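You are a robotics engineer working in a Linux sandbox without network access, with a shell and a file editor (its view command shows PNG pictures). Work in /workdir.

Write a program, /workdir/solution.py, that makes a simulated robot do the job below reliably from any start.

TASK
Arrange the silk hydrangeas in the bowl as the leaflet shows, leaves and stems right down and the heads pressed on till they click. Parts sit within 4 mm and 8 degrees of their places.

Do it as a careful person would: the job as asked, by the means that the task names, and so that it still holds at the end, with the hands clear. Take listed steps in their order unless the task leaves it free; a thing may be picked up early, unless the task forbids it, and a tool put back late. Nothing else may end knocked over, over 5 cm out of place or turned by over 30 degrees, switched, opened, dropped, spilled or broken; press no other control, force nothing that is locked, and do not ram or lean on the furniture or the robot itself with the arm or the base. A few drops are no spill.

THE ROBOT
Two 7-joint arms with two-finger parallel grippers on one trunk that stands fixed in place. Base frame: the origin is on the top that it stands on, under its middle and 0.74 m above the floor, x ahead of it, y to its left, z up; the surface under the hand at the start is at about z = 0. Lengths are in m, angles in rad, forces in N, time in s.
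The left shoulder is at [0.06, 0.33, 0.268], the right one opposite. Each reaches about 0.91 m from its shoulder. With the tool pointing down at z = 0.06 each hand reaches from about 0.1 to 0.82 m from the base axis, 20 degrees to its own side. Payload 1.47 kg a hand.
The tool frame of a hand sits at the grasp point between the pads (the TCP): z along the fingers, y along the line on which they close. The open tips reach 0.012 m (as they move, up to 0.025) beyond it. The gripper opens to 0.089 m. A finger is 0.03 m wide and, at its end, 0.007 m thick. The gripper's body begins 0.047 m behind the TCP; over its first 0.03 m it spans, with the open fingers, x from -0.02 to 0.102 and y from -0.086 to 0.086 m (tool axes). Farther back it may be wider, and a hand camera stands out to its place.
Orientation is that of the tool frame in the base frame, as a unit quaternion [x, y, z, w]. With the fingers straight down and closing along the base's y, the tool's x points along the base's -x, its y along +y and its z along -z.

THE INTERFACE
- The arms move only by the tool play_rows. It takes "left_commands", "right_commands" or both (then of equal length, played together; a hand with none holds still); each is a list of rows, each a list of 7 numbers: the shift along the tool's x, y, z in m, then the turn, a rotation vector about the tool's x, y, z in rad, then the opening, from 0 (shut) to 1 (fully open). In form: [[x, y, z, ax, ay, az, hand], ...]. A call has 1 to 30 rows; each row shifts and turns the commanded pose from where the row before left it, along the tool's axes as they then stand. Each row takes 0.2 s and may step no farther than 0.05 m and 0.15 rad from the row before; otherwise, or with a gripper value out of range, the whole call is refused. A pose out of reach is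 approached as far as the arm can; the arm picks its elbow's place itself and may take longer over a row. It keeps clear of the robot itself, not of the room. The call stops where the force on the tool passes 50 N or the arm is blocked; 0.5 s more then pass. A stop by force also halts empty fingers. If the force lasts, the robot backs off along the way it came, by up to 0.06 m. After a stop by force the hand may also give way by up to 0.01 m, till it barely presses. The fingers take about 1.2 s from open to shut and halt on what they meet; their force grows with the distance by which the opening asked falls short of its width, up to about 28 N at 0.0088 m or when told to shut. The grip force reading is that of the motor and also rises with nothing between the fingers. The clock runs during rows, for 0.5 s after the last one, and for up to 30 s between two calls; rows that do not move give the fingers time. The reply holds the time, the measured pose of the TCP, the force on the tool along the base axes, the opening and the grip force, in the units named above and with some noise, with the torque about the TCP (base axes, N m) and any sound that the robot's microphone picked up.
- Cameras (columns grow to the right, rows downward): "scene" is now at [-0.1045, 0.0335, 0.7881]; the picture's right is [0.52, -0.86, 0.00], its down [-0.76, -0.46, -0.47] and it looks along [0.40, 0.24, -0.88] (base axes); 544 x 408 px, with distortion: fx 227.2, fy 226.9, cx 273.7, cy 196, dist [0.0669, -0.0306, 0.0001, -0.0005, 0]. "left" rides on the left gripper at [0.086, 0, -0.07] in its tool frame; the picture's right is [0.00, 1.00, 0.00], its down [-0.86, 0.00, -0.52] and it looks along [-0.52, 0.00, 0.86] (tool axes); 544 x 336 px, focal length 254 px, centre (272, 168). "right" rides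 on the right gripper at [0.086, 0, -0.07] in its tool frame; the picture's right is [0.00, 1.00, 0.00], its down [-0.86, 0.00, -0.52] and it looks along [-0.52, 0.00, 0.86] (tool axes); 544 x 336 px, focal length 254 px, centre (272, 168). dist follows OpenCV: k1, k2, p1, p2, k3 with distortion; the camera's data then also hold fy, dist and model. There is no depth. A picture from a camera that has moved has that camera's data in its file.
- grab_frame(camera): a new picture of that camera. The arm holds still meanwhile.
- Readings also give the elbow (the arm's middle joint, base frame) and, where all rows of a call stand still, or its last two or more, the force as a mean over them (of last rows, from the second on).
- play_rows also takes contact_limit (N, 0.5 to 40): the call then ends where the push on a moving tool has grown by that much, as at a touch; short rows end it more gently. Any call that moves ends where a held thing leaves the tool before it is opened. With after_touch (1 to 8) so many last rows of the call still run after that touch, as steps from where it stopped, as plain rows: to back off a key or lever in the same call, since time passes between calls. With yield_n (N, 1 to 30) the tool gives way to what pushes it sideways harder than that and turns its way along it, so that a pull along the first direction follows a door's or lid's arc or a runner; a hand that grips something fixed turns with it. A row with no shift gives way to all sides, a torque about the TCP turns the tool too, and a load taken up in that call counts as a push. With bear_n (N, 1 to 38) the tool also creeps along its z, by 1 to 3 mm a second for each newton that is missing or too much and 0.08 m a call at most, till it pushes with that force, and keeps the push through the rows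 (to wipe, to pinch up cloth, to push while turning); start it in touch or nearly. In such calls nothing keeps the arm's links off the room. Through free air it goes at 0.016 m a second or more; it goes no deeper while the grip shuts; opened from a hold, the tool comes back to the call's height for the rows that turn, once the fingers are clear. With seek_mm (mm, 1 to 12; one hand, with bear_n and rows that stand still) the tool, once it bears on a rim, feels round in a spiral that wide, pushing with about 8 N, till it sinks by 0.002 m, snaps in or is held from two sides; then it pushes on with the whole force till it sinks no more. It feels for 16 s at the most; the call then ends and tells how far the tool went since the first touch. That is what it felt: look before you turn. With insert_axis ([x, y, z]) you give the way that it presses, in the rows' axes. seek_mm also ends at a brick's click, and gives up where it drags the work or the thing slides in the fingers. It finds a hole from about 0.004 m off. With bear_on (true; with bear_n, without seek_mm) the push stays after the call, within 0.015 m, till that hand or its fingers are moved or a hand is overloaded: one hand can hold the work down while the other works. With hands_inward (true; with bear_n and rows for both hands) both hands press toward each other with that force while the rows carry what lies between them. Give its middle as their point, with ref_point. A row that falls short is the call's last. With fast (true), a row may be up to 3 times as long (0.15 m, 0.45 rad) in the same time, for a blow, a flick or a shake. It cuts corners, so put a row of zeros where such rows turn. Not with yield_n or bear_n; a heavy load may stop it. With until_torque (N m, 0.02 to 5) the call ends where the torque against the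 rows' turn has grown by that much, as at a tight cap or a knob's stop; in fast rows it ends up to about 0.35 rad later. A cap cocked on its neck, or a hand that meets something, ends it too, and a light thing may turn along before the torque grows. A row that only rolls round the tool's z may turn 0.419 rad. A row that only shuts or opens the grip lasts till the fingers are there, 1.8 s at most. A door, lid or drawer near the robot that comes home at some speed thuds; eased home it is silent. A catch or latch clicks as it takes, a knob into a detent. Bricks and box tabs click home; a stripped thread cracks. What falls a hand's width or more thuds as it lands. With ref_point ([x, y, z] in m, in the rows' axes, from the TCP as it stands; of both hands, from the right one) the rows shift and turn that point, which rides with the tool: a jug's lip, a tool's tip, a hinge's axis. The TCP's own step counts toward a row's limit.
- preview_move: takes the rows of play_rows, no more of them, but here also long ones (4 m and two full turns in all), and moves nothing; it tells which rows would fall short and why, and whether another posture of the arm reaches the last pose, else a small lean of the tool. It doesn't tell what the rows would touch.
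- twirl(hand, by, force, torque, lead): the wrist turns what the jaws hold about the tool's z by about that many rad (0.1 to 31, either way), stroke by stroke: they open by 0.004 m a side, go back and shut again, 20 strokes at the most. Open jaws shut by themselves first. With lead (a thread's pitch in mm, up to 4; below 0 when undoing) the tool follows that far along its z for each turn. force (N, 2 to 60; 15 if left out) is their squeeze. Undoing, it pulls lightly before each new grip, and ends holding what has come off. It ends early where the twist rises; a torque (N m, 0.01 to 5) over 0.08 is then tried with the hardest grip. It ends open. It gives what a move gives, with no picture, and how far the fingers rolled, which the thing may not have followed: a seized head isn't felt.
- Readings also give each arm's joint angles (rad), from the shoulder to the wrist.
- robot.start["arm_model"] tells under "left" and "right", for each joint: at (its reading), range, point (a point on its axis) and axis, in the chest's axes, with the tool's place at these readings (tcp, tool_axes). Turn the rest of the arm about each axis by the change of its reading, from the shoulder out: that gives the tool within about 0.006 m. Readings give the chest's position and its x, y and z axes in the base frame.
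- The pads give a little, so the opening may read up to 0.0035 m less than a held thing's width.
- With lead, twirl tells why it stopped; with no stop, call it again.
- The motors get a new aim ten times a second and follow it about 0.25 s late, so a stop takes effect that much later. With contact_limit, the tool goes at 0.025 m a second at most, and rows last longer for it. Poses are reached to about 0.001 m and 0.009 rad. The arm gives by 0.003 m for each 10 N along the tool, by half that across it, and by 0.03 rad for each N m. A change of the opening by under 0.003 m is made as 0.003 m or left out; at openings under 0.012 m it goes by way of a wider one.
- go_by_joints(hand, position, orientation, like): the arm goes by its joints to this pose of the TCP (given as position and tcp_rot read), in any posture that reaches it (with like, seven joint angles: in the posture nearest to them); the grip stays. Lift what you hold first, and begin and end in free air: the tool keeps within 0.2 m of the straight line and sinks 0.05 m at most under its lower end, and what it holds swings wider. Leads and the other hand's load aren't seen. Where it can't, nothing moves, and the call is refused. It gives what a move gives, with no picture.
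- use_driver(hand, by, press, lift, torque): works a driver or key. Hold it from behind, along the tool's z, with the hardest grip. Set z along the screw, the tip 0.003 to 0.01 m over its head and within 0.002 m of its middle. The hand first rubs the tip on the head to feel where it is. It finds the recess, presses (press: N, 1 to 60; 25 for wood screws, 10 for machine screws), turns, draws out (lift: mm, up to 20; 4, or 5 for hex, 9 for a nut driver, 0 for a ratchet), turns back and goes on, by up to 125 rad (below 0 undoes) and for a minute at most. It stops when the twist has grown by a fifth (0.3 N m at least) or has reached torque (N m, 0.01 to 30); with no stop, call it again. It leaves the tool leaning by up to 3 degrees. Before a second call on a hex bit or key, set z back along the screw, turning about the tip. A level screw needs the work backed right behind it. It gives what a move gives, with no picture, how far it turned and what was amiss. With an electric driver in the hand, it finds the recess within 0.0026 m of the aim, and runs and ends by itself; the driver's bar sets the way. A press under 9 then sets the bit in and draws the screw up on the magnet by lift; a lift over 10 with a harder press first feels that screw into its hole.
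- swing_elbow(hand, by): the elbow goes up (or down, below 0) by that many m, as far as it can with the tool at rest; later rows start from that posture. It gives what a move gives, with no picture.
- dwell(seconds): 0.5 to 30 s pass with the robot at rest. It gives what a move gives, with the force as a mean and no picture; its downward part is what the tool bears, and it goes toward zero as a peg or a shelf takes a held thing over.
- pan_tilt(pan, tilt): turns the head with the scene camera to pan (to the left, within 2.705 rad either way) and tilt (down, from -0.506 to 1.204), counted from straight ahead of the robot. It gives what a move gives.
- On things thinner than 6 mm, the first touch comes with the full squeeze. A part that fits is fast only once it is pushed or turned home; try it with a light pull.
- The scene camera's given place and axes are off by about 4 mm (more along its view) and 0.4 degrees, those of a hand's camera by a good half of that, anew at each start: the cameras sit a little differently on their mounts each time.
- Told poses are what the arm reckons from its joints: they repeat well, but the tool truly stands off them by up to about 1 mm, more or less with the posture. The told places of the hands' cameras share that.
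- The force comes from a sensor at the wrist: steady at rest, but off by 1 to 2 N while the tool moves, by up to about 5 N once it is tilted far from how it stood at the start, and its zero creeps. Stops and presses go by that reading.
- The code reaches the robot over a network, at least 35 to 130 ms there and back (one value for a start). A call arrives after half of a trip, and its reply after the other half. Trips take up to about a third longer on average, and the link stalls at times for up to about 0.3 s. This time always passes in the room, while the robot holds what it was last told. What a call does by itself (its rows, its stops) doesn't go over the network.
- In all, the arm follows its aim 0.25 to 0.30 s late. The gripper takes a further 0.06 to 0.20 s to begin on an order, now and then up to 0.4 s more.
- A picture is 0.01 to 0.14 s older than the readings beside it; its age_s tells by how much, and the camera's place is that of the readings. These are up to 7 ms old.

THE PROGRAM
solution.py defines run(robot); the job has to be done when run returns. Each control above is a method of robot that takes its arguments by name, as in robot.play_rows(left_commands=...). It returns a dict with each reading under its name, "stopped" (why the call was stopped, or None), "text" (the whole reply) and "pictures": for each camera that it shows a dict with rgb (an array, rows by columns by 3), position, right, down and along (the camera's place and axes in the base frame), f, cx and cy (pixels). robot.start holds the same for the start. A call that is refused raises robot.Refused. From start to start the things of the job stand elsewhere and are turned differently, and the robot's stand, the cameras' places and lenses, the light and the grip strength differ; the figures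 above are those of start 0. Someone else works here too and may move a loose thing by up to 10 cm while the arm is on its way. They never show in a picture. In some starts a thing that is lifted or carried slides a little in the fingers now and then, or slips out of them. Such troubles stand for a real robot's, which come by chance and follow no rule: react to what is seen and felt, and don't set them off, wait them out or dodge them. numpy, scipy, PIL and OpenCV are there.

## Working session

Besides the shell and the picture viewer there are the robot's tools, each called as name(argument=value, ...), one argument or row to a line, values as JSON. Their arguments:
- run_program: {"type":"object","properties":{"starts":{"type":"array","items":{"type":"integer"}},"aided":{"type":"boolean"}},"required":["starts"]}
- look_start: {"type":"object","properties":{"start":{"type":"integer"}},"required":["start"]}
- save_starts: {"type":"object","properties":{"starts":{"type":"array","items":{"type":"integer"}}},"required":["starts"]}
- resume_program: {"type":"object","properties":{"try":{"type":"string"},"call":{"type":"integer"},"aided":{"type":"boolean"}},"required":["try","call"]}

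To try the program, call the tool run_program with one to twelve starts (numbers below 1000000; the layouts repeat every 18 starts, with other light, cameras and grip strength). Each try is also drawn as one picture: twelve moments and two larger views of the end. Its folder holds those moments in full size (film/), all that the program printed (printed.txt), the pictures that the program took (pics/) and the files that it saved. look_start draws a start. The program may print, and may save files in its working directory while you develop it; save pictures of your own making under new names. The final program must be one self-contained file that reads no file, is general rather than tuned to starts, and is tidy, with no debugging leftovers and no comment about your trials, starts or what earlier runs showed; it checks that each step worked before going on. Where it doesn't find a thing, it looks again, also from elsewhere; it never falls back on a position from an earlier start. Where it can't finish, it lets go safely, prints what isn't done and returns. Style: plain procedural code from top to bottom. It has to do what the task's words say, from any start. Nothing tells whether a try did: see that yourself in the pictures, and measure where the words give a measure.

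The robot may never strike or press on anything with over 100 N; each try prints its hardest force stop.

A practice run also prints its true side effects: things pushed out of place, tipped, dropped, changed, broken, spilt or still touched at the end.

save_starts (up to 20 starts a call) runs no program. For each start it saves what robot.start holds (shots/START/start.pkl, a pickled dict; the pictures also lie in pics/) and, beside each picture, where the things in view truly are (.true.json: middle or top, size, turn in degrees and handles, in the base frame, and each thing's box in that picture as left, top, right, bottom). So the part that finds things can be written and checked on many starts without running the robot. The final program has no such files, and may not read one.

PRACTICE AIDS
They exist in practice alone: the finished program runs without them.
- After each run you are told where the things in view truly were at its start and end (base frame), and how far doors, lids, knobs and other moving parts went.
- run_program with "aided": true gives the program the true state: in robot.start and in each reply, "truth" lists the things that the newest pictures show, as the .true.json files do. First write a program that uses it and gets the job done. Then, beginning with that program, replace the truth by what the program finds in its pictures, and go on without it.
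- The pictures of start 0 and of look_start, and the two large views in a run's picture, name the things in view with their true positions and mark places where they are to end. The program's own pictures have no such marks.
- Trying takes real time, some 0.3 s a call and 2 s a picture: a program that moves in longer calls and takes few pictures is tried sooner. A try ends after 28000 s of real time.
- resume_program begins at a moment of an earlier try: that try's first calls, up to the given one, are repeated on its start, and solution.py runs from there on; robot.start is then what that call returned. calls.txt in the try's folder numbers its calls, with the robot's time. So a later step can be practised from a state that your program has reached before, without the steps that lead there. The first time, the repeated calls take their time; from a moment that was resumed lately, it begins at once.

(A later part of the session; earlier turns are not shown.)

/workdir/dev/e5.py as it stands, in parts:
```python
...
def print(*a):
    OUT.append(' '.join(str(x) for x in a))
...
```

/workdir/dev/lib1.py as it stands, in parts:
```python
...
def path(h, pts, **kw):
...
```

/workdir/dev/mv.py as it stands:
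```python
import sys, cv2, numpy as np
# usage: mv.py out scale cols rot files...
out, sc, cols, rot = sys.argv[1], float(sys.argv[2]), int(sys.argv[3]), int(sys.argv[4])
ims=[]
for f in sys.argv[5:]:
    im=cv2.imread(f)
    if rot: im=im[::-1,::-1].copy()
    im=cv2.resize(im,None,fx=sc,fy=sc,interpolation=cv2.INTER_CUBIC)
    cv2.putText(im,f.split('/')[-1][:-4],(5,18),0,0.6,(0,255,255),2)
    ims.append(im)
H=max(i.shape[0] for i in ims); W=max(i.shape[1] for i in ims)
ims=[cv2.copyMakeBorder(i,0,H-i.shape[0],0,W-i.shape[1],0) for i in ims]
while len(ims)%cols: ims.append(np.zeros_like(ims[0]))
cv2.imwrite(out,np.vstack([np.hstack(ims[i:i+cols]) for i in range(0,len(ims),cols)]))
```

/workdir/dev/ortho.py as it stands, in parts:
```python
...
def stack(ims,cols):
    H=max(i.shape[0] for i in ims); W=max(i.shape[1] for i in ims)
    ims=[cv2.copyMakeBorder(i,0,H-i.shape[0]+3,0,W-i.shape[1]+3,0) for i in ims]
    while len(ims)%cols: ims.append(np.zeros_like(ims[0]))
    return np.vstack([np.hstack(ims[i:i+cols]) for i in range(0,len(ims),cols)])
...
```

```bash
cd /workdir; ls runs/007_start18 runs/007_start18/film; cat runs/007_start18/out.txt | cut -c1-220 | head -60; python3 dev/mv.py dev/v.png 1.0 3 0 start0/pics/000_scene.png start0/pics/000_left.png start0/pics/000_right.png
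```

```text
runs/007_start18:
calls.txt
film
film.png
log.pkl
out.txt
pics
printed.txt
solution.py

runs/007_start18/film:
00_0s.png
01_13s.png
02_40s.png
03_62s.png
04_86s.png
05_103s.png
06_138s.png
07_163s.png
08_207s.png
09_245s.png
10_303s.png
11_355s.png
leaf [419. -32.  74.]
  shut 72.6 z 0.0749 rel [-56.2   0.3  33.6] tilt 5 c [0.365, -0.034, 0.038] op 0.0112 28.1 F [1.3, -2.5, 0.0] err [ 0.1 -1.4  0.9]
  up 74.4 z 0.2117 rel [-56.    0.3  34.9] tilt 2 c [0.363, -0.032, 0.177] op 0.0112 27.8 F [-0.1, 0.2, 0.1] err [0.1 0.3 1.7]
  over 78.1 z 0.1372 rel [-56.1  -0.2  34.2] tilt 2 c [0.188, 0.35, 0.103] op 0.0112 28.0 F [-0.3, 0.0, 0.3] err [-0.1 -0.4  1.2]
  in 79.6 z 0.1300 rel [-55.9  -1.1  34. ] tilt 2 c [0.189, 0.351, 0.096] op 0.0112 27.8 F [0.4, -0.1, 1.0] err [ 0.4 -0.  -6. ]
  free 82.2 z 0.1895 rel [-31.4 103.4 167.7] tilt 179 c [0.158, 0.248, 0.022] op 0.0273 0.1 F [-0.1, 0.1, 0.2] err [0. 0. 0.]
leaf [419. -96.  74.]
  shut 88.9 z 0.0748 rel [-56.4   0.6  33.4] tilt 5 c [0.364, -0.098, 0.038] op 0.0112 27.7 F [0.5, -2.7, 0.4] err [-0.8 -1.5  0.8]
  up 91.3 z 0.2095 rel [-56.2  -0.2  33.4] tilt 2 c [0.362, -0.096, 0.176] op 0.0112 27.8 F [0.6, -0.3, 0.0] err [-0.9 -0.6 -0.5]
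  over 95.0 z 0.1369 rel [-56.5   0.4  33.9] tilt 1 c [0.188, 0.224, 0.103] op 0.0112 27.9 F [0.2, -0.1, 0.1] err [ 0.3 -0.5  0.9]
  in 96.5 z 0.1297 rel [-56.7   0.1  33.7] tilt 0 c [0.188, 0.224, 0.096] op 0.0109 27.9 F [-0.4, 0.4, 1.0] err [ 0.6 -0.5 -6.3]
  free 99.1 z 0.1896 rel [-44.2  21.5 153.6] tilt 179 c [0.209, 0.212, 0.036] op 0.0268 0.0 F [-0.1, -0.4, 0.1] err [0. 0. 0.]
leaf [307.  32.  74.]
  shut 105.4 z 0.0738 rel [-55.4  -0.3  31.4] tilt 4 c [0.254, 0.032, 0.039] op 0.0112 28.0 F [0.4, -2.3, 0.5] err [ 0.3 -0.2 -0.2]
  up 107.3 z 0.2092 rel [-55.2  -0.6  31.3] tilt 1 c [0.252, 0.033, 0.178] op 0.0112 27.4 F [-0.3, -0.1, 0.5] err [ 0.3  0.4 -0.8]
  over 110.7 z 0.1352 rel [-55.   -0.5  31.2] tilt 1 c [0.296, 0.413, 0.104] op 0.0112 27.9 F [-0.1, 0.0, 0.3] err [-1.1  0.8 -0.8]
  in 112.2 z 0.1281 rel [-55.7  -0.4  32.2] tilt 1 c [0.297, 0.413, 0.096] op 0.0112 27.9 F [0.0, -0.2, 0.9] err [ 0.1  0.1 -7.9]
  free 114.8 z 0.1878 rel [-48.5   1.1 136.9] tilt 56 c [0.294, 0.406, 0.051] op 0.0268 0.1 F [0.0, -0.2, 0.2] err [0. 0. 0.]
leaf [307. -32.  74.]
  shut 121.9 z 0.0750 rel [-56.2   0.   33.3] tilt 4 c [0.253, -0.032, 0.038] op 0.0112 27.4 F [0.5, -0.4, -0.3] err [-0.2 -0.2  1. ]
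  up 123.6 z 0.2109 rel [-56.3   0.3  33.6] tilt 2 c [0.25, -0.032, 0.177] op 0.0112 27.7 F [0.5, -0.4, 0.1] err [-0.9  0.1  0.9]
  over 128.5 z 0.1362 rel [-56.9  -0.2  33.1] tilt 1 c [0.407, 0.351, 0.103] op 0.0112 27.6 F [-0.2, 0.0, 0.1] err [0.1 0.6 0.2]
  in 130.1 z 0.1328 rel [-55.5  -0.1  34.7] tilt 3 c [0.406, 0.35, 0.098] op 0.0112 27.4 F [0.0, -0.1, 0.8] err [ 0.4  0.1 -3.2]
  free 132.6 z 0.1925 rel [-47.7   1.4 141.4] tilt 56 c [0.398, 0.347, 0.051] op 0.0268 0.0 F [0.0, -0.2, 0.3] err [0. 0. 0.]
stem [402.  98. 118.]
  shut 140.8 z 0.1175 rel [-8.7  1.9 47.5] tilt 3 c [0.394, 0.097, 0.07] op 0.0112 27.8 F [0.2, 0.2, 0.8] err [ 0.6  0.6 -0.5]
  up 142.3 z 0.2097 rel [-9.2  1.8 47.7] tilt 3 c [0.393, 0.096, 0.162] op 0.0112 27.9 F [0.1, -0.4, 0.3] err [ 0.1 -0.5 -0.3]
  over 144.2 z 0.1804 rel [-9.3  2.3 47.4] tilt 3 c [0.288, 0.286, 0.133] op 0.0112 28.3 F [0.2, -0.1, 0.4] err [0.2 0.5 0.4]
  in 145.7 z 0.1740 rel [-9.1  1.9 47. ] tilt 3 c [0.289, 0.286, 0.127] op 0.0112 27.8 F [-0.1, -0.4, 0.9] err [ 1.   0.2 -6. ]
  free 148.3 z 0.2340 rel [  4.9  -2.  117. ] tilt 11 c [0.302, 0.29, 0.117] op 0.0268 0.0 F [0.3, -0.4, 0.3] err [0. 0. 0.]
stem [372.  98.  82.]
  shut 154.0 z 0.0827 rel [-7.  -0.1 30.7] tilt 1 c [0.366, 0.097, 0.052] op 0.0117 28.1 F [0.2, -0.2, 0.3] err [ 0.9 -1.   0.7]
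  up 155.7 z 0.2106 rel [-7.4  0.2 31.6] tilt 1 c [0.365, 0.098, 0.179] op 0.0117 27.9 F [0.3, -0.3, 0.0] err [0.3 0.3 0.6]
  over 158.5 z 0.1452 rel [-6.6  0.7 31.2] tilt 1 c [0.232, 0.286, 0.114] op 0.0117 28.4 F [0.4, -0.3, 0.5] err [ 1.5 -0.7  1.2]
  in 161.5 z 0.1116 rel [-6.1 -0.2 30.6] tilt 2 c [0.233, 0.287, 0.081] op 0.0117 27.8 F [2.1, -1.0, 1.3] err [  1.9  -0.6 -32.4]
  free 164.1 z 0.1712 rel [63.8 -4.  54.4] tilt 11 c [0.302, 0.291, 0.117] op 0.026 0.1 F [-0.1, -0.2, 0.3] err [0. 0. 0.]
stem [342.  98.  82.]
  shut 169.6 z 0.0820 rel [-5.7  1.2 30. ] tilt 3 c [0.336, 0.097, 0.052] op 0.0117 27.8 F [-0.3, -0.9, 0.5] err [-0.2  0.2  0. ]
  up 171.3 z 0.2099 rel [-6.5  1.4 29.9] tilt 3 c [0.335, 0.097, 0.18] op 0.0117 27.7 F [-0.6, -0.1, -0.4] err [-0.4  0.4 -0.1]
  over 174.0 z 0.1439 rel [-6.1  1.2 29.9] tilt 3 c [0.262, 0.344, 0.114] op 0.0117 27.6 F [0.2, -0.1, 0.5] err [-0.8 -0.2 -0.1]
  in 175.5 z 0.1383 rel [-5.9  1.9 29.3] tilt 5 c [0.263, 0.344, 0.109] op 0.0117 27.9 F [-0.4, -0.1, 0.7] err [ 0.7  0.3 -5.7]
  free 178.2 z 0.1985 rel [60.1 -6.2 81.3] tilt 10 c [0.302, 0.291, 0.117] op 0.026 0.1 F [-0.2, -0.2, 0.2] err [0. 0. 0.]
stem [312.  98.  82.]
  shut 184.4 z 0.0818 rel [-6.   0.7 29.8] tilt 1 c [0.306, 0.097, 0.052] op 0.0117 28.4 F [0.0, -0.5, 0.0] err [ 0.  -0.4 -0.2]
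  up 186.1 z 0.2101 rel [-6.3 -0.1 30.1] tilt 1 c [0.305, 0.098, 0.18] op 0.0117 27.8 F [-0.1, -0.2, 0.1] err [-0.7 -0.2  0.1]
  over 188.8 z 0.1438 rel [-6.4  0.8 29.8] tilt 1 c [0.264, 0.23, 0.114] op 0.0117 28.0 F [0.3, -0.5, 0.5] err [-0.5  0.3 -0.2]
  in 190.3 z 0.1386 rel [-6.2 -0.6 29.6] tilt 1 c [0.264, 0.23, 0.109] op 0.0117 28.0 F [0.4, -0.5, 0.2] err [ 0.6 -0.6 -5.4]
  free 192.8 z 0.1984 rel [65.6  1.2 81.4] tilt 10 c [0.301, 0.291, 0.117] op 0.026 0.1 F [0.0, -0.5, 0.2] err [0. 0. 0.]
stem [282.  98.  82.]
  shut 199.0 z 0.0816 rel [-6.7  1.1 29.6] tilt 3 c [0.276, 0.098, 0.052] op 0.0117 27.9 F [0.1, -0.3, 0.2] err [ 0.8  0.9 -0.4]
  up 200.7 z 0.2095 rel [-7.4  0.7 29.5] tilt 2 c [0.275, 0.098, 0.18] op 0.0117 28.1 F [0.3, -0.8, 0.5] err [ 0.5  0.6 -0.5]
  over 203.5 z 0.1443 rel [-7.5  0.9 30.3] tilt 2 c [0.324, 0.334, 0.114] op 0.0117 27.5 F [0.0, -0.3, 0.6] err [0.  1.4 0.3]
  in 205.1 z 0.1381 rel [-6.9 -0.2 29.1] tilt 1 c [0.324, 0.334, 0.109] op 0.0117 27.5 F [0.0, -0.4, 0.6] err [ 0.7  0.3 -5.9]
  free 207.8 z 0.1988 rel [-62.2  -1.7  99.7] tilt 0 c [0.294, 0.287, 0.099] op 0.026 0.0 F [0.1, 0.0, 0.1] err [0. 0. 0.]
stem [252.  98.  82.]
  shut 213.7 z 0.0814 rel [-6.7 -0.1 29.4] tilt 1 c [0.246, 0.098, 0.052] op 0.0117 27.8 F [0.0, -0.6, -0.4] err [ 0.6 -0.1 -0.6]
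  up 216.2 z 0.2083 rel [-7.   0.5 29.3] tilt 1 c [0.245, 0.097, 0.179] op 0.0117 28.0 F [0.1, -0.2, 0.1] err [-0.1 -0.5 -1.7]
  over 218.9 z 0.1430 rel [-6.5 -0.2 29. ] tilt 1 c [0.324, 0.241, 0.114] op 0.0117 27.6 F [0.0, -0.5, 0.5] err [ 0.1 -0.2 -1. ]
  in 220.3 z 0.1383 rel [-6.7 -0.  29.3] tilt 1 c [0.324, 0.241, 0.109] op 0.0117 28.4 F [0.0, -0.6, 0.7] err [ 0.3 -0.3 -5.7]
  free 222.8 z 0.1980 rel [-6.9  0.1 89. ] tilt 0 c [0.323, 0.241, 0.109] op 0.026 0.0 F [0.0, -0.7, 0.3] err [0. 0. 0.]
```

View /workdir/dev/v.png

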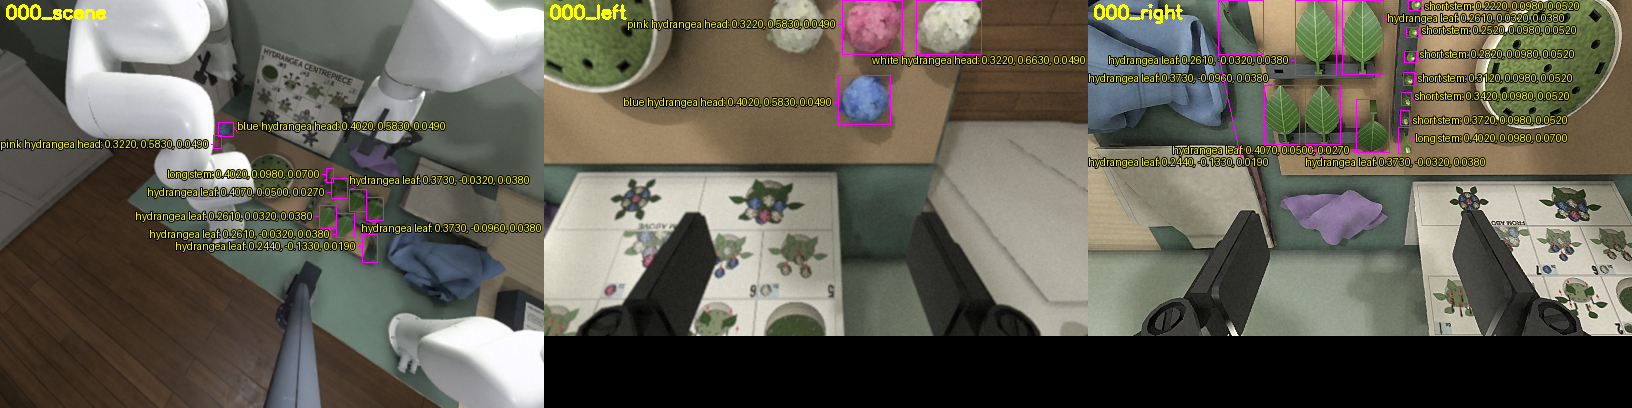

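```bash
cd /workdir; cat > dev/t1.py <<'EOF'
import pickle, numpy as np, sys
for s in (18,22,23,24,25,26,27,28,29,30,31,33):
    L=pickle.load(open(f'runs/007_start{s}/log.pkl','rb'))
    seen={}
    for i,l in enumerate(L):
        for t in l['truth'] or []:
            if any(k in t['name'] for k in ('bowl','board','leaflet','cloth','short','towel')) and 'stem' not in t['name']:
                key=(tuple(t.get('centre',t.get('top',[]))),t.get('yaw'))
                if seen.get(t['name'])!=key:
                    seen[t['name']]=key
                    print(s,i,l['read']['t'],t['name'],key)
EOF
python3 dev/t1.py | cut -c1-150 | head -90; tail -30 runs/007_start18/printed.txt | cut -c1-300
```

```text
22 2 7.8 flower bowl ((0.297, 0.288, 0.046), -90.0)
22 5 16.8 purple face cloth ((0.606, -0.021, 0.027), None)
22 5 16.8 blue sleep shorts ((0.307, -0.344, 0.032), None)
22 7 23.4 folded cream shorts ((0.576, -0.34, 0.024), -89.0)
22 7 23.4 folded pink shorts ((0.568, -0.343, 0.008), -91.0)
22 7 23.4 flower work board ((0.357, 0.288, 0.019), -90.0)
22 19 87.3 leaflet ((0.629, 0.352, 0.133), -89.0)
23 9 29.7 purple face cloth ((0.606, -0.021, 0.027), None)
23 9 29.7 flower work board ((0.357, 0.288, 0.019), -90.0)
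23 10 35.2 blue sleep shorts ((0.307, -0.344, 0.032), None)
23 11 37.3 flower bowl ((0.297, 0.288, 0.046), -90.0)
23 11 37.3 leaflet ((0.629, 0.371, 0.133), -89.0)
23 16 65.7 folded cream shorts ((0.576, -0.34, 0.024), -89.0)
24 15 53.2 flower bowl ((0.297, 0.288, 0.046), -90.0)
24 18 64.3 purple face cloth ((0.606, -0.021, 0.027), None)
24 20 80.3 flower work board ((0.357, 0.288, 0.019), -90.0)
24 22 95.5 blue sleep shorts ((0.307, -0.344, 0.032), None)
25 6 21.2 blue sleep shorts ((0.307, -0.344, 0.032), None)
25 11 37.4 flower bowl ((0.297, 0.288, 0.046), -90.0)
25 11 37.4 flower work board ((0.357, 0.288, 0.019), -90.0)
25 14 48.7 purple face cloth ((0.606, -0.021, 0.027), None)
25 19 86.3 leaflet ((0.63, 0.35, 0.133), -90.0)
25 22 115.7 folded cream shorts ((0.576, -0.34, 0.024), -89.0)
25 22 115.7 folded pink shorts ((0.568, -0.343, 0.008), -91.0)
27 8 27.9 purple face cloth ((0.606, -0.021, 0.027), None)
27 10 36.6 blue sleep shorts ((0.307, -0.344, 0.032), None)
27 11 38.7 flower bowl ((0.297, 0.288, 0.046), -90.0)
27 11 38.7 flower work board ((0.357, 0.288, 0.019), -90.0)
27 21 108.5 leaflet ((0.633, 0.359, 0.133), -91.0)
28 11 36.0 flower bowl ((0.297, 0.288, 0.046), -90.0)
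28 14 47.1 purple face cloth ((0.606, -0.021, 0.027), None)
28 18 78.2 flower work board ((0.357, 0.288, 0.019), -90.0)
28 20 93.8 blue sleep shorts ((0.307, -0.344, 0.032), None)
29 9 29.9 purple face cloth ((0.606, -0.021, 0.027), None)
29 10 35.6 blue sleep shorts ((0.307, -0.344, 0.032), None)
29 11 37.7 flower bowl ((0.297, 0.288, 0.046), -90.0)
29 11 37.7 flower work board ((0.357, 0.288, 0.019), -90.0)
29 23 123.1 leaflet ((0.63, 0.358, 0.133), -91.0)
```

```bash
cd /workdir; cat > dev/t1.py <<'EOF'
import pickle, numpy as np, sys
L=pickle.load(open(f'runs/007_start18/log.pkl','rb'))
for i,l in enumerate(L[:24]):
    print(i,l['cam'],l['tag'],l['read']['t'],[(t['name'][:22],t.get('centre')) for t in (l['truth'] or [])][:30])
EOF
python3 dev/t1.py | cut -c1-700; cat runs/007_start18/printed.txt | cut -c1-300; head -20 runs/007_start18/calls.txt
```

```text
0 right survey 5.3 [('hydrangea leaf', [0.407, 0.05, 0.027]), ('hydrangea leaf', [0.373, -0.032, 0.038]), ('hydrangea leaf', [0.373, -0.096, 0.038]), ('hydrangea leaf', [0.261, 0.032, 0.038]), ('hydrangea leaf', [0.261, -0.032, 0.038]), ('hydrangea leaf', [0.244, -0.133, 0.019]), ('long stem', [0.402, 0.098, 0.07]), ('short stem', [0.222, 0.098, 0.052]), ('short stem', [0.252, 0.098, 0.052]), ('short stem', [0.282, 0.098, 0.052]), ('short stem', [0.312, 0.098, 0.052]), ('short stem', [0.342, 0.098, 0.052]), ('short stem', [0.372, 0.098, 0.052]), ('pink hydrangea head', [0.322, 0.583, 0.049]), ('white hydrangea head', [0.242, 0.663, 0.049]), ('blue hydrangea head', [0.402, 0.583, 0.049])]
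1 scene survey 5.3 [('hydrangea leaf', [0.407, 0.05, 0.027]), ('hydrangea leaf', [0.373, -0.032, 0.038]), ('hydrangea leaf', [0.373, -0.096, 0.038]), ('hydrangea leaf', [0.261, 0.032, 0.038]), ('hydrangea leaf', [0.261, -0.032, 0.038]), ('hydrangea leaf', [0.244, -0.133, 0.019]), ('long stem', [0.402, 0.098, 0.07]), ('short stem', [0.222, 0.098, 0.052]), ('short stem', [0.252, 0.098, 0.052]), ('short stem', [0.282, 0.098, 0.052]), ('short stem', [0.312, 0.098, 0.052]), ('short stem', [0.342, 0.098, 0.052]), ('short stem', [0.372, 0.098, 0.052]), ('pink hydrangea head', [0.322, 0.583, 0.049]), ('white hydrangea head', [0.242, 0.663, 0.049]), ('blue hydrangea head', [0.402, 0.583, 0.049])]
2 right bowl 9.0 [('hydrangea leaf', [0.407, 0.05, 0.027]), ('hydrangea leaf', [0.373, -0.032, 0.038]), ('hydrangea leaf', [0.373, -0.096, 0.038]), ('hydrangea leaf', [0.261, 0.032, 0.038]), ('hydrangea leaf', [0.261, -0.032, 0.038]), ('hydrangea leaf', [0.244, -0.133, 0.019]), ('long stem', [0.402, 0.098, 0.07]), ('short stem', [0.222, 0.098, 0.052]), ('short stem', [0.252, 0.098, 0.052]), ('short stem', [0.282, 0.098, 0.052]), ('short stem', [0.312, 0.098, 0.052]), ('short stem', [0.342, 0.098, 0.052]), ('short stem', [0.372, 0.098, 0.052]), ('pink hydrangea head', [0.322, 0.583, 0.049]), ('white hydrangea head', [0.242, 0.663, 0.049]), ('blue hydrangea head', [0.402, 0.583, 0.049])]
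3 right bowl 13.2 [('hydrangea leaf', [0.407, 0.05, 0.027]), ('hydrangea leaf', [0.373, -0.032, 0.038]), ('hydrangea leaf', [0.373, -0.096, 0.038]), ('hydrangea leaf', [0.261, 0.032, 0.038]), ('hydrangea leaf', [0.261, -0.032, 0.038]), ('hydrangea leaf', [0.244, -0.133, 0.019]), ('long stem', [0.402, 0.098, 0.07]), ('short stem', [0.222, 0.098, 0.052]), ('short stem', [0.252, 0.098, 0.052]), ('short stem', [0.282, 0.098, 0.052]), ('short stem', [0.312, 0.098, 0.052]), ('short stem', [0.342, 0.098, 0.052]), ('short stem', [0.372, 0.098, 0.052]), ('pink hydrangea head', [0.322, 0.583, 0.049]), ('white hydrangea head', [0.242, 0.663, 0.049]), ('blue hydrangea head', [0.402, 0.583, 0.049])]
4 right bowl 16.2 [('hydrangea leaf', [0.407, 0.05, 0.027]), ('hydrangea leaf', [0.373, -0.032, 0.038]), ('hydrangea leaf', [0.373, -0.096, 0.038]), ('hydrangea leaf', [0.261, 0.032, 0.038]), ('hydrangea leaf', [0.261, -0.032, 0.038]), ('hydrangea leaf', [0.244, -0.133, 0.019]), ('long stem', [0.402, 0.098, 0.07]), ('short stem', [0.222, 0.098, 0.052]), ('short stem', [0.252, 0.098, 0.052]), ('short stem', [0.282, 0.098, 0.052]), ('short stem', [0.312, 0.098, 0.052]), ('short stem', [0.342, 0.098, 0.052]), ('short stem', [0.372, 0.098, 0.052]), ('pink hydrangea head', [0.322, 0.583, 0.049]), ('white hydrangea head', [0.242, 0.663, 0.049]), ('blue hydrangea head', [0.402, 0.583, 0.049])]
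5 right survey 19.0 [('hydrangea leaf', [0.407, 0.05, 0.027]), ('hydrangea leaf', [0.373, -0.032, 0.038]), ('hydrangea leaf', [0.373, -0.096, 0.038]), ('hydrangea leaf', [0.261, 0.032, 0.038]), ('hydrangea leaf', [0.261, -0.032, 0.038]), ('hydrangea leaf', [0.244, -0.133, 0.019]), ('long stem', [0.402, 0.098, 0.07]), ('short stem', [0.222, 0.098, 0.052]), ('short stem', [0.252, 0.098, 0.052]), ('short stem', [0.282, 0.098, 0.052]), ('short stem', [0.312, 0.098, 0.052]), ('short stem', [0.342, 0.098, 0.052]), ('short stem', [0.372, 0.098, 0.052]), ('pink hydrangea head', [0.322, 0.583, 0.049]), ('white hydrangea head', [0.242, 0.663, 0.049]), ('blue hydrangea head', [0.402, 0.583, 0.049])]
6 right loose 22.5 [('hydrangea leaf', [0.407, 0.05, 0.027]), ('hydrangea leaf', [0.373, -0.032, 0.038]), ('hydrangea leaf', [0.373, -0.096, 0.038]), ('hydrangea leaf', [0.261, 0.032, 0.038]), ('hydrangea leaf', [0.261, -0.032, 0.038]), ('hydrangea leaf', [0.244, -0.133, 0.019]), ('long stem', [0.402, 0.098, 0.07]), ('short stem', [0.222, 0.098, 0.052]), ('short stem', [0.252, 0.098, 0.052]), ('short stem', [0.282, 0.098, 0.052]), ('short stem', [0.312, 0.098, 0.052]), ('short stem', [0.342, 0.098, 0.052]), ('short stem', [0.372, 0.098, 0.052]), ('pink hydrangea head', [0.322, 0.583, 0.049]), ('white hydrangea head', [0.242, 0.663, 0.049]), ('blue hydrangea head', [0.402, 0.583, 0.049])]
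7 right loose 25.5 [('hydrangea leaf', [0.407, 0.05, 0.027]), ('hydrangea leaf', [0.373, -0.032, 0.038]), ('hydrangea leaf', [0.373, -0.096, 0.038]), ('hydrangea leaf', [0.261, 0.032, 0.038]), ('hydrangea leaf', [0.261, -0.032, 0.038]), ('hydrangea leaf', [0.244, -0.133, 0.019]), ('long stem', [0.402, 0.098, 0.07]), ('short stem', [0.222, 0.098, 0.052]), ('short stem', [0.252, 0.098, 0.052]), ('short stem', [0.282, 0.098, 0.052]), ('short stem', [0.312, 0.098, 0.052]), ('short stem', [0.342, 0.098, 0.052]), ('short stem', [0.372, 0.098, 0.052]), ('pink hydrangea head', [0.322, 0.583, 0.049]), ('white hydrangea head', [0.242, 0.663, 0.049]), ('blue hydrangea head', [0.402, 0.583, 0.049])]
8 right loose 28.5 [('hydrangea leaf', [0.403, 0.048, 0.026]), ('hydrangea leaf', [0.365, -0.034, 0.038]), ('hydrangea leaf', [0.364, -0.098, 0.038]), ('hydrangea leaf', [0.254, 0.031, 0.038]), ('hydrangea leaf', [0.253, -0.033, 0.038]), ('hydrangea leaf', [0.243, -0.133, 0.019]), ('long stem', [0.393, 0.097, 0.07]), ('short stem', [0.216, 0.098, 0.052]), ('short stem', [0.246, 0.097, 0.052]), ('short stem', [0.276, 0.097, 0.052]), ('short stem', [0.306, 0.097, 0.052]), ('short stem', [0.336, 0.096, 0.052]), ('short stem', [0.366, 0.096, 0.052]), ('pink hydrangea head', [0.322, 0.581, 0.049]), ('white hydrangea head', [0.243, 0.662, 0.049]), ('blue hydrangea head', [0.402, 0.58, 0.049])]
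9 right loose 31.5 [('hydrangea leaf', [0.403, 0.048, 0.026]), ('hydrangea leaf', [0.365, -0.034, 0.038]), ('hydrangea leaf', [0.364, -0.098, 0.038]), ('hydrangea leaf', [0.254, 0.031, 0.038]), ('hydrangea leaf', [0.253, -0.033, 0.038]), ('hydrangea leaf', [0.243, -0.133, 0.019]), ('long stem', [0.393, 0.093, 0.07]), ('short stem', [0.216, 0.098, 0.052]), ('short stem', [0.246, 0.097, 0.052]), ('short stem', [0.276, 0.097, 0.052]), ('short stem', [0.306, 0.097, 0.052]), ('short stem', [0.336, 0.096, 0.052]), ('short stem', [0.366, 0.096, 0.052]), ('pink hydrangea head', [0.322, 0.581, 0.049]), ('white hydrangea head', [0.243, 0.662, 0.049]), ('blue hydrangea head', [0.402, 0.58, 0.049])]
10 right loose 41.4 [('hydrangea leaf', [0.403, 0.048, 0.026]), ('hydrangea leaf', [0.365, -0.034, 0.038]), ('hydrangea leaf', [0.364, -0.098, 0.038]), ('hydrangea leaf', [0.254, 0.031, 0.038]), ('hydrangea leaf', [0.253, -0.033, 0.038]), ('hydrangea leaf', [0.243, -0.133, 0.019]), ('long stem', [0.394, 0.098, 0.07]), ('short stem', [0.216, 0.098, 0.052]), ('short stem', [0.246, 0.097, 0.052]), ('short stem', [0.276, 0.097, 0.052]), ('short stem', [0.306, 0.097, 0.052]), ('short stem', [0.336, 0.096, 0.052]), ('short stem', [0.366, 0.096, 0.052]), ('pink hydrangea head', [0.322, 0.581, 0.049]), ('white hydrangea head', [0.243, 0.662, 0.049]), ('blue hydrangea head', [0.402, 0.58, 0.049])]
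11 right loose 44.4 [('hydrangea leaf', [0.403, 0.048, 0.026]), ('hydrangea leaf', [0.365, -0.034, 0.038]), ('hydrangea leaf', [0.364, -0.098, 0.038]), ('hydrangea leaf', [0.254, 0.031, 0.038]), ('hydrangea leaf', [0.253, -0.033, 0.038]), ('hydrangea leaf', [0.243, -0.133, 0.019]), ('long stem', [0.394, 0.098, 0.07]), ('short stem', [0.216, 0.098, 0.052]), ('short stem', [0.246, 0.097, 0.052]), ('short stem', [0.276, 0.097, 0.052]), ('short stem', [0.306, 0.097, 0.052]), ('short stem', [0.336, 0.096, 0.052]), ('short stem', [0.366, 0.096, 0.052]), ('pink hydrangea head', [0.322, 0.581, 0.049]), ('white hydrangea head', [0.243, 0.662, 0.049]), ('blue hydrangea head', [0.402, 0.58, 0.049])]
12 right loose 47.4 [('hydrangea leaf', [0.403, 0.048, 0.026]), ('hydrangea leaf', [0.365, -0.034, 0.038]), ('hydrangea leaf', [0.364, -0.098, 0.038]), ('hydrangea leaf', [0.254, 0.031, 0.038]), ('hydrangea leaf', [0.253, -0.033, 0.038]), ('hydrangea leaf', [0.243, -0.133, 0.019]), ('long stem', [0.394, 0.098, 0.07]), ('short stem', [0.216, 0.098, 0.052]), ('short stem', [0.246, 0.097, 0.052]), ('short stem', [0.276, 0.097, 0.052]), ('short stem', [0.306, 0.097, 0.052]), ('short stem', [0.336, 0.096, 0.052]), ('short stem', [0.366, 0.096, 0.052]), ('pink hydrangea head', [0.322, 0.581, 0.049]), ('white hydrangea head', [0.243, 0.662, 0.049]), ('blue hydrangea head', [0.402, 0.58, 0.049])]
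13 right loose 50.4 [('hydrangea leaf', [0.403, 0.048, 0.026]), ('hydrangea leaf', [0.365, -0.034, 0.038]), ('hydrangea leaf', [0.364, -0.098, 0.038]), ('hydrangea leaf', [0.254, 0.031, 0.038]), ('hydrangea leaf', [0.253, -0.033, 0.038]), ('hydrangea leaf', [0.243, -0.133, 0.019]), ('long stem', [0.394, 0.098, 0.07]), ('short stem', [0.216, 0.098, 0.052]), ('short stem', [0.246, 0.097, 0.052]), ('short stem', [0.276, 0.097, 0.052]), ('short stem', [0.306, 0.097, 0.052]), ('short stem', [0.336, 0.096, 0.052]), ('short stem', [0.366, 0.096, 0.052]), ('pink hydrangea head', [0.322, 0.581, 0.049]), ('white hydrangea head', [0.243, 0.662, 0.049]), ('blue hydrangea head', [0.402, 0.58, 0.049])]
14 left heads 56.0 [('hydrangea leaf', [0.403, 0.048, 0.026]), ('hydrangea leaf', [0.365, -0.034, 0.038]), ('hydrangea leaf', [0.364, -0.098, 0.038]), ('hydrangea leaf', [0.254, 0.031, 0.038]), ('hydrangea leaf', [0.253, -0.033, 0.038]), ('hydrangea leaf', [0.243, -0.133, 0.019]), ('long stem', [0.394, 0.098, 0.07]), ('short stem', [0.216, 0.098, 0.052]), ('short stem', [0.246, 0.097, 0.052]), ('short stem', [0.276, 0.097, 0.052]), ('short stem', [0.306, 0.097, 0.052]), ('short stem', [0.336, 0.096, 0.052]), ('short stem', [0.366, 0.096, 0.052]), ('pink hydrangea head', [0.322, 0.581, 0.049]), ('white hydrangea head', [0.243, 0.662, 0.049]), ('blue hydrangea head', [0.402, 0.58, 0.049])]
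15 left bowl 58.2 [('hydrangea leaf', [0.403, 0.048, 0.026]), ('hydrangea leaf', [0.365, -0.034, 0.038]), ('hydrangea leaf', [0.364, -0.098, 0.038]), ('hydrangea leaf', [0.254, 0.031, 0.038]), ('hydrangea leaf', [0.253, -0.033, 0.038]), ('hydrangea leaf', [0.243, -0.133, 0.019]), ('long stem', [0.394, 0.098, 0.07]), ('short stem', [0.216, 0.098, 0.052]), ('short stem', [0.246, 0.097, 0.052]), ('short stem', [0.276, 0.097, 0.052]), ('short stem', [0.306, 0.097, 0.052]), ('short stem', [0.336, 0.096, 0.052]), ('short stem', [0.366, 0.096, 0.052]), ('pink hydrangea head', [0.322, 0.581, 0.049]), ('blue hydrangea head', [0.402, 0.58, 0.049]), ('white hydrangea head', [0.321, 0.501, 0.049])]
16 left bowl 61.7 [('hydrangea leaf', [0.403, 0.048, 0.026]), ('hydrangea leaf', [0.365, -0.034, 0.038]), ('hydrangea leaf', [0.364, -0.098, 0.038]), ('hydrangea leaf', [0.254, 0.031, 0.038]), ('hydrangea leaf', [0.253, -0.033, 0.038]), ('hydrangea leaf', [0.243, -0.133, 0.019]), ('long stem', [0.394, 0.098, 0.07]), ('short stem', [0.216, 0.098, 0.052]), ('short stem', [0.246, 0.097, 0.052]), ('short stem', [0.276, 0.097, 0.052]), ('short stem', [0.306, 0.097, 0.052]), ('short stem', [0.336, 0.096, 0.052]), ('short stem', [0.366, 0.096, 0.052]), ('pink hydrangea head', [0.322, 0.581, 0.049]), ('blue hydrangea head', [0.402, 0.58, 0.049]), ('blue hydrangea head', [0.241, 0.502, 0.049])]
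17 left bowl 65.5 [('hydrangea leaf', [0.403, 0.048, 0.026]), ('hydrangea leaf', [0.365, -0.034, 0.038]), ('hydrangea leaf', [0.364, -0.098, 0.038]), ('hydrangea leaf', [0.254, 0.031, 0.038]), ('hydrangea leaf', [0.253, -0.033, 0.038]), ('hydrangea leaf', [0.243, -0.133, 0.019]), ('long stem', [0.394, 0.098, 0.07]), ('short stem', [0.216, 0.098, 0.052]), ('short stem', [0.246, 0.097, 0.052]), ('short stem', [0.276, 0.097, 0.052]), ('short stem', [0.306, 0.097, 0.052]), ('short stem', [0.336, 0.096, 0.052]), ('short stem', [0.366, 0.096, 0.052]), ('pink hydrangea head', [0.322, 0.581, 0.049]), ('white hydrangea head', [0.243, 0.662, 0.049]), ('blue hydrangea head', [0.402, 0.58, 0.049])]
18 left leaf pre 70.0 [('hydrangea leaf', [0.403, 0.048, 0.026]), ('hydrangea leaf', [0.365, -0.034, 0.038]), ('hydrangea leaf', [0.364, -0.098, 0.038]), ('hydrangea leaf', [0.254, 0.031, 0.038]), ('hydrangea leaf', [0.253, -0.033, 0.038]), ('hydrangea leaf', [0.243, -0.133, 0.019]), ('long stem', [0.394, 0.098, 0.07]), ('short stem', [0.216, 0.098, 0.052]), ('short stem', [0.246, 0.097, 0.052]), ('short stem', [0.276, 0.097, 0.052]), ('short stem', [0.306, 0.097, 0.052]), ('short stem', [0.336, 0.096, 0.052]), ('short stem', [0.366, 0.096, 0.052]), ('pink hydrangea head', [0.322, 0.581, 0.049]), ('blue hydrangea head', [0.402, 0.58, 0.049]), ('white hydrangea head', [0.321, 0.501, 0.049])]
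19 left leaf over 78.1 [('hydrangea leaf', [0.403, 0.048, 0.026]), ('hydrangea leaf', [0.188, 0.351, 0.102]), ('hydrangea leaf', [0.364, -0.098, 0.038]), ('hydrangea leaf', [0.254, 0.031, 0.038]), ('hydrangea leaf', [0.253, -0.033, 0.038]), ('hydrangea leaf', [0.243, -0.133, 0.019]), ('long stem', [0.394, 0.098, 0.07]), ('short stem', [0.216, 0.098, 0.052]), ('short stem', [0.246, 0.097, 0.052]), ('short stem', [0.276, 0.097, 0.052]), ('short stem', [0.306, 0.097, 0.052]), ('short stem', [0.336, 0.096, 0.052]), ('short stem', [0.366, 0.096, 0.052]), ('pink hydrangea head', [0.322, 0.581, 0.049]), ('white hydrangea head', [0.243, 0.662, 0.049]), ('blue hydrangea head', [0.402, 0.58, 0.049])]
20 left leaf pre 86.2 [('hydrangea leaf', [0.403, 0.048, 0.026]), ('hydrangea leaf', [0.158, 0.248, 0.022]), ('hydrangea leaf', [0.364, -0.098, 0.038]), ('hydrangea leaf', [0.254, 0.031, 0.038]), ('hydrangea leaf', [0.253, -0.033, 0.038]), ('hydrangea leaf', [0.243, -0.133, 0.019]), ('long stem', [0.394, 0.098, 0.07]), ('short stem', [0.216, 0.098, 0.052]), ('short stem', [0.246, 0.097, 0.052]), ('short stem', [0.276, 0.097, 0.052]), ('short stem', [0.306, 0.097, 0.052]), ('short stem', [0.336, 0.096, 0.052]), ('short stem', [0.366, 0.096, 0.052]), ('pink hydrangea head', [0.322, 0.581, 0.049]), ('blue hydrangea head', [0.402, 0.58, 0.049]), ('white hydrangea head', [0.321, 0.501, 0.049])]
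21 left leaf over 95.0 [('hydrangea leaf', [0.403, 0.048, 0.026]), ('hydrangea leaf', [0.158, 0.248, 0.022]), ('hydrangea leaf', [0.188, 0.224, 0.103]), ('hydrangea leaf', [0.254, 0.031, 0.038]), ('hydrangea leaf', [0.253, -0.033, 0.038]), ('hydrangea leaf', [0.243, -0.133, 0.019]), ('long stem', [0.394, 0.098, 0.07]), ('short stem', [0.216, 0.098, 0.052]), ('short stem', [0.246, 0.097, 0.052]), ('short stem', [0.276, 0.097, 0.052]), ('short stem', [0.306, 0.097, 0.052]), ('short stem', [0.336, 0.096, 0.052]), ('short stem', [0.366, 0.096, 0.052]), ('pink hydrangea head', [0.322, 0.581, 0.049]), ('blue hydrangea head', [0.402, 0.58, 0.049]), ('white hydrangea head', [0.321, 0.501, 0.049])]
22 left leaf pre 102.8 [('hydrangea leaf', [0.403, 0.048, 0.026]), ('hydrangea leaf', [0.151, 0.246, 0.022]), ('hydrangea leaf', [0.209, 0.212, 0.036]), ('hydrangea leaf', [0.254, 0.031, 0.038]), ('hydrangea leaf', [0.253, -0.033, 0.038]), ('hydrangea leaf', [0.243, -0.133, 0.019]), ('long stem', [0.394, 0.098, 0.07]), ('short stem', [0.216, 0.098, 0.052]), ('short stem', [0.246, 0.097, 0.052]), ('short stem', [0.276, 0.097, 0.052]), ('short stem', [0.306, 0.097, 0.052]), ('short stem', [0.336, 0.096, 0.052]), ('short stem', [0.366, 0.096, 0.052]), ('pink hydrangea head', [0.322, 0.581, 0.049]), ('blue hydrangea head', [0.402, 0.58, 0.049]), ('white hydrangea head', [0.321, 0.501, 0.049])]
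23 left leaf over 110.7 [('hydrangea leaf', [0.403, 0.048, 0.026]), ('hydrangea leaf', [0.151, 0.246, 0.022]), ('hydrangea leaf', [0.209, 0.212, 0.036]), ('hydrangea leaf', [0.296, 0.413, 0.104]), ('hydrangea leaf', [0.253, -0.033, 0.038]), ('hydrangea leaf', [0.243, -0.133, 0.019]), ('long stem', [0.394, 0.098, 0.07]), ('short stem', [0.216, 0.098, 0.052]), ('short stem', [0.246, 0.097, 0.052]), ('short stem', [0.276, 0.097, 0.052]), ('short stem', [0.306, 0.097, 0.052]), ('short stem', [0.336, 0.096, 0.052]), ('short stem', [0.366, 0.096, 0.052]), ('pink hydrangea head', [0.322, 0.581, 0.049]), ('blue hydrangea head', [0.402, 0.58, 0.049]), ('blue hydrangea head', [0.241, 0.502, 0.049])]
1 1.8 s play_rows
2 5.3 s play_rows
3 5.6 s grab_frame
4 5.7 s grab_frame
5 9.0 s play_rows
6 9.1 s grab_frame
7 13.2 s play_rows
8 13.3 s grab_frame
9 16.2 s play_rows
10 16.4 s grab_frame
11 19.0 s play_rows
12 19.2 s grab_frame
13 22.5 s play_rows
14 22.6 s grab_frame
15 25.5 s play_rows
16 25.6 s grab_frame
17 28.5 s play_rows
18 28.6 s grab_frame
19 31.5 s play_rows
20 31.7 s grab_frame
```

View /workdir/runs/007_start18/film.png

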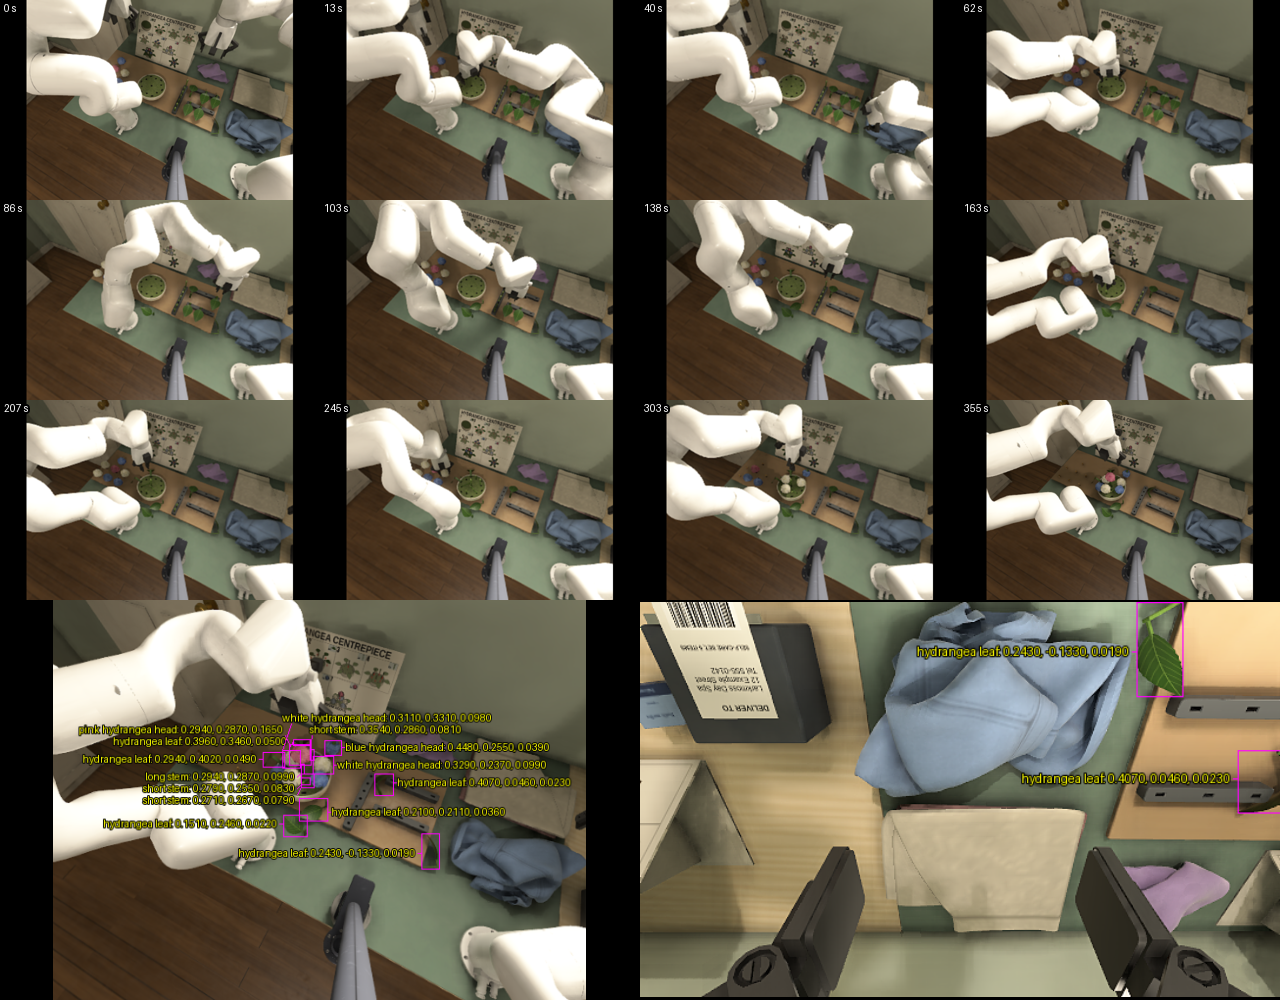

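```bash
cd /workdir
cat > dev/t1.py <<'EOF'
import pickle, numpy as np, sys
for s in (22,23,24,25,26,27,28,29,30,31,33):
    L=pickle.load(open(f'runs/007_start{s}/log.pkl','rb'))
    lo=[t for t in L[0]['truth'] if t['name']=='hydrangea leaf' and t['tilt']!=4]
    for t in lo:
        tr=[]
        for l in L:
            c=[u for u in l['truth'] if u['name']=='hydrangea leaf']
            if not c: continue
            u=min(c,key=lambda u:np.linalg.norm(np.subtract(u['centre'],t['centre'])))
            k=(tuple(u['centre']),u['yaw'],u['tilt'])
            if not tr or np.linalg.norm(np.subtract(tr[-1][1][0],k[0]))>0.002: tr.append((l['read']['t'],k))
        print(s,tr[:4])
print(L[0]['truth'][0])
EOF
python3 dev/t1.py | cut -c1-250
cat > dev/t2.py <<'EOF'
import sys; sys.path.insert(0,'dev')
from ortho import *
ims=[]
for s in (22,23,24,25,26,27,28,29,30,31,33,18):
    L=pickle.load(open(f'runs/007_start{s}/log.pkl','rb'))
    V=[l for l in L if l['tag']=='loose']
    for l in V[:4]:
        p=l['pic']; im=p['rgb'][168-85:168+85,272-85:272+85,::-1][::-1,::-1]
        im=cv2.resize(im,None,fx=1.4,fy=1.4,interpolation=cv2.INTER_CUBIC); cv2.putText(im,str(s),(2,14),0,0.5,(0,255,255)); ims.append(im)
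cv2.imwrite('dev/v.png',stack(ims,8))
EOF
python3 dev/t2.py
```

```text
22 [(5.1, ((0.486, -0.053, 0.023), -103.0, 16))]
23 [(6.2, ((0.47, 0.058, 0.016), 169.0, 8))]
24 [(5.0, ((0.482, 0.067, 0.016), 3.0, 25))]
24 [(5.0, ((0.482, -0.058, 0.023), -97.0, 16))]
25 [(6.4, ((0.372, -0.179, 0.022), -31.0, 179))]
26 [(5.4, ((0.48, 0.016, 0.016), -160.0, 8))]
26 [(5.4, ((0.218, -0.123, 0.009), 140.0, 48))]
27 [(5.1, ((0.5, -0.026, 0.016), 60.0, 62))]
28 [(5.2, ((0.477, -0.044, 0.023), 65.0, 16))]
29 [(6.2, ((0.477, 0.003, 0.016), -174.0, 8))]
30 [(5.4, ((0.501, -0.005, 0.015), -46.0, 57))]
31 [(5.0, ((0.251, -0.115, 0.023), -7.0, 16))]
33 [(5.1, ((0.488, 0.037, 0.016), 146.0, 38))]
{'name': 'hydrangea leaf', 'centre': [0.488, 0.037, 0.016], 'size': [0.094, 0.054, 0.045], 'yaw': 146.0, 'tilt': 38, 'foot_top_z': [-0.023, 0.055]}
```

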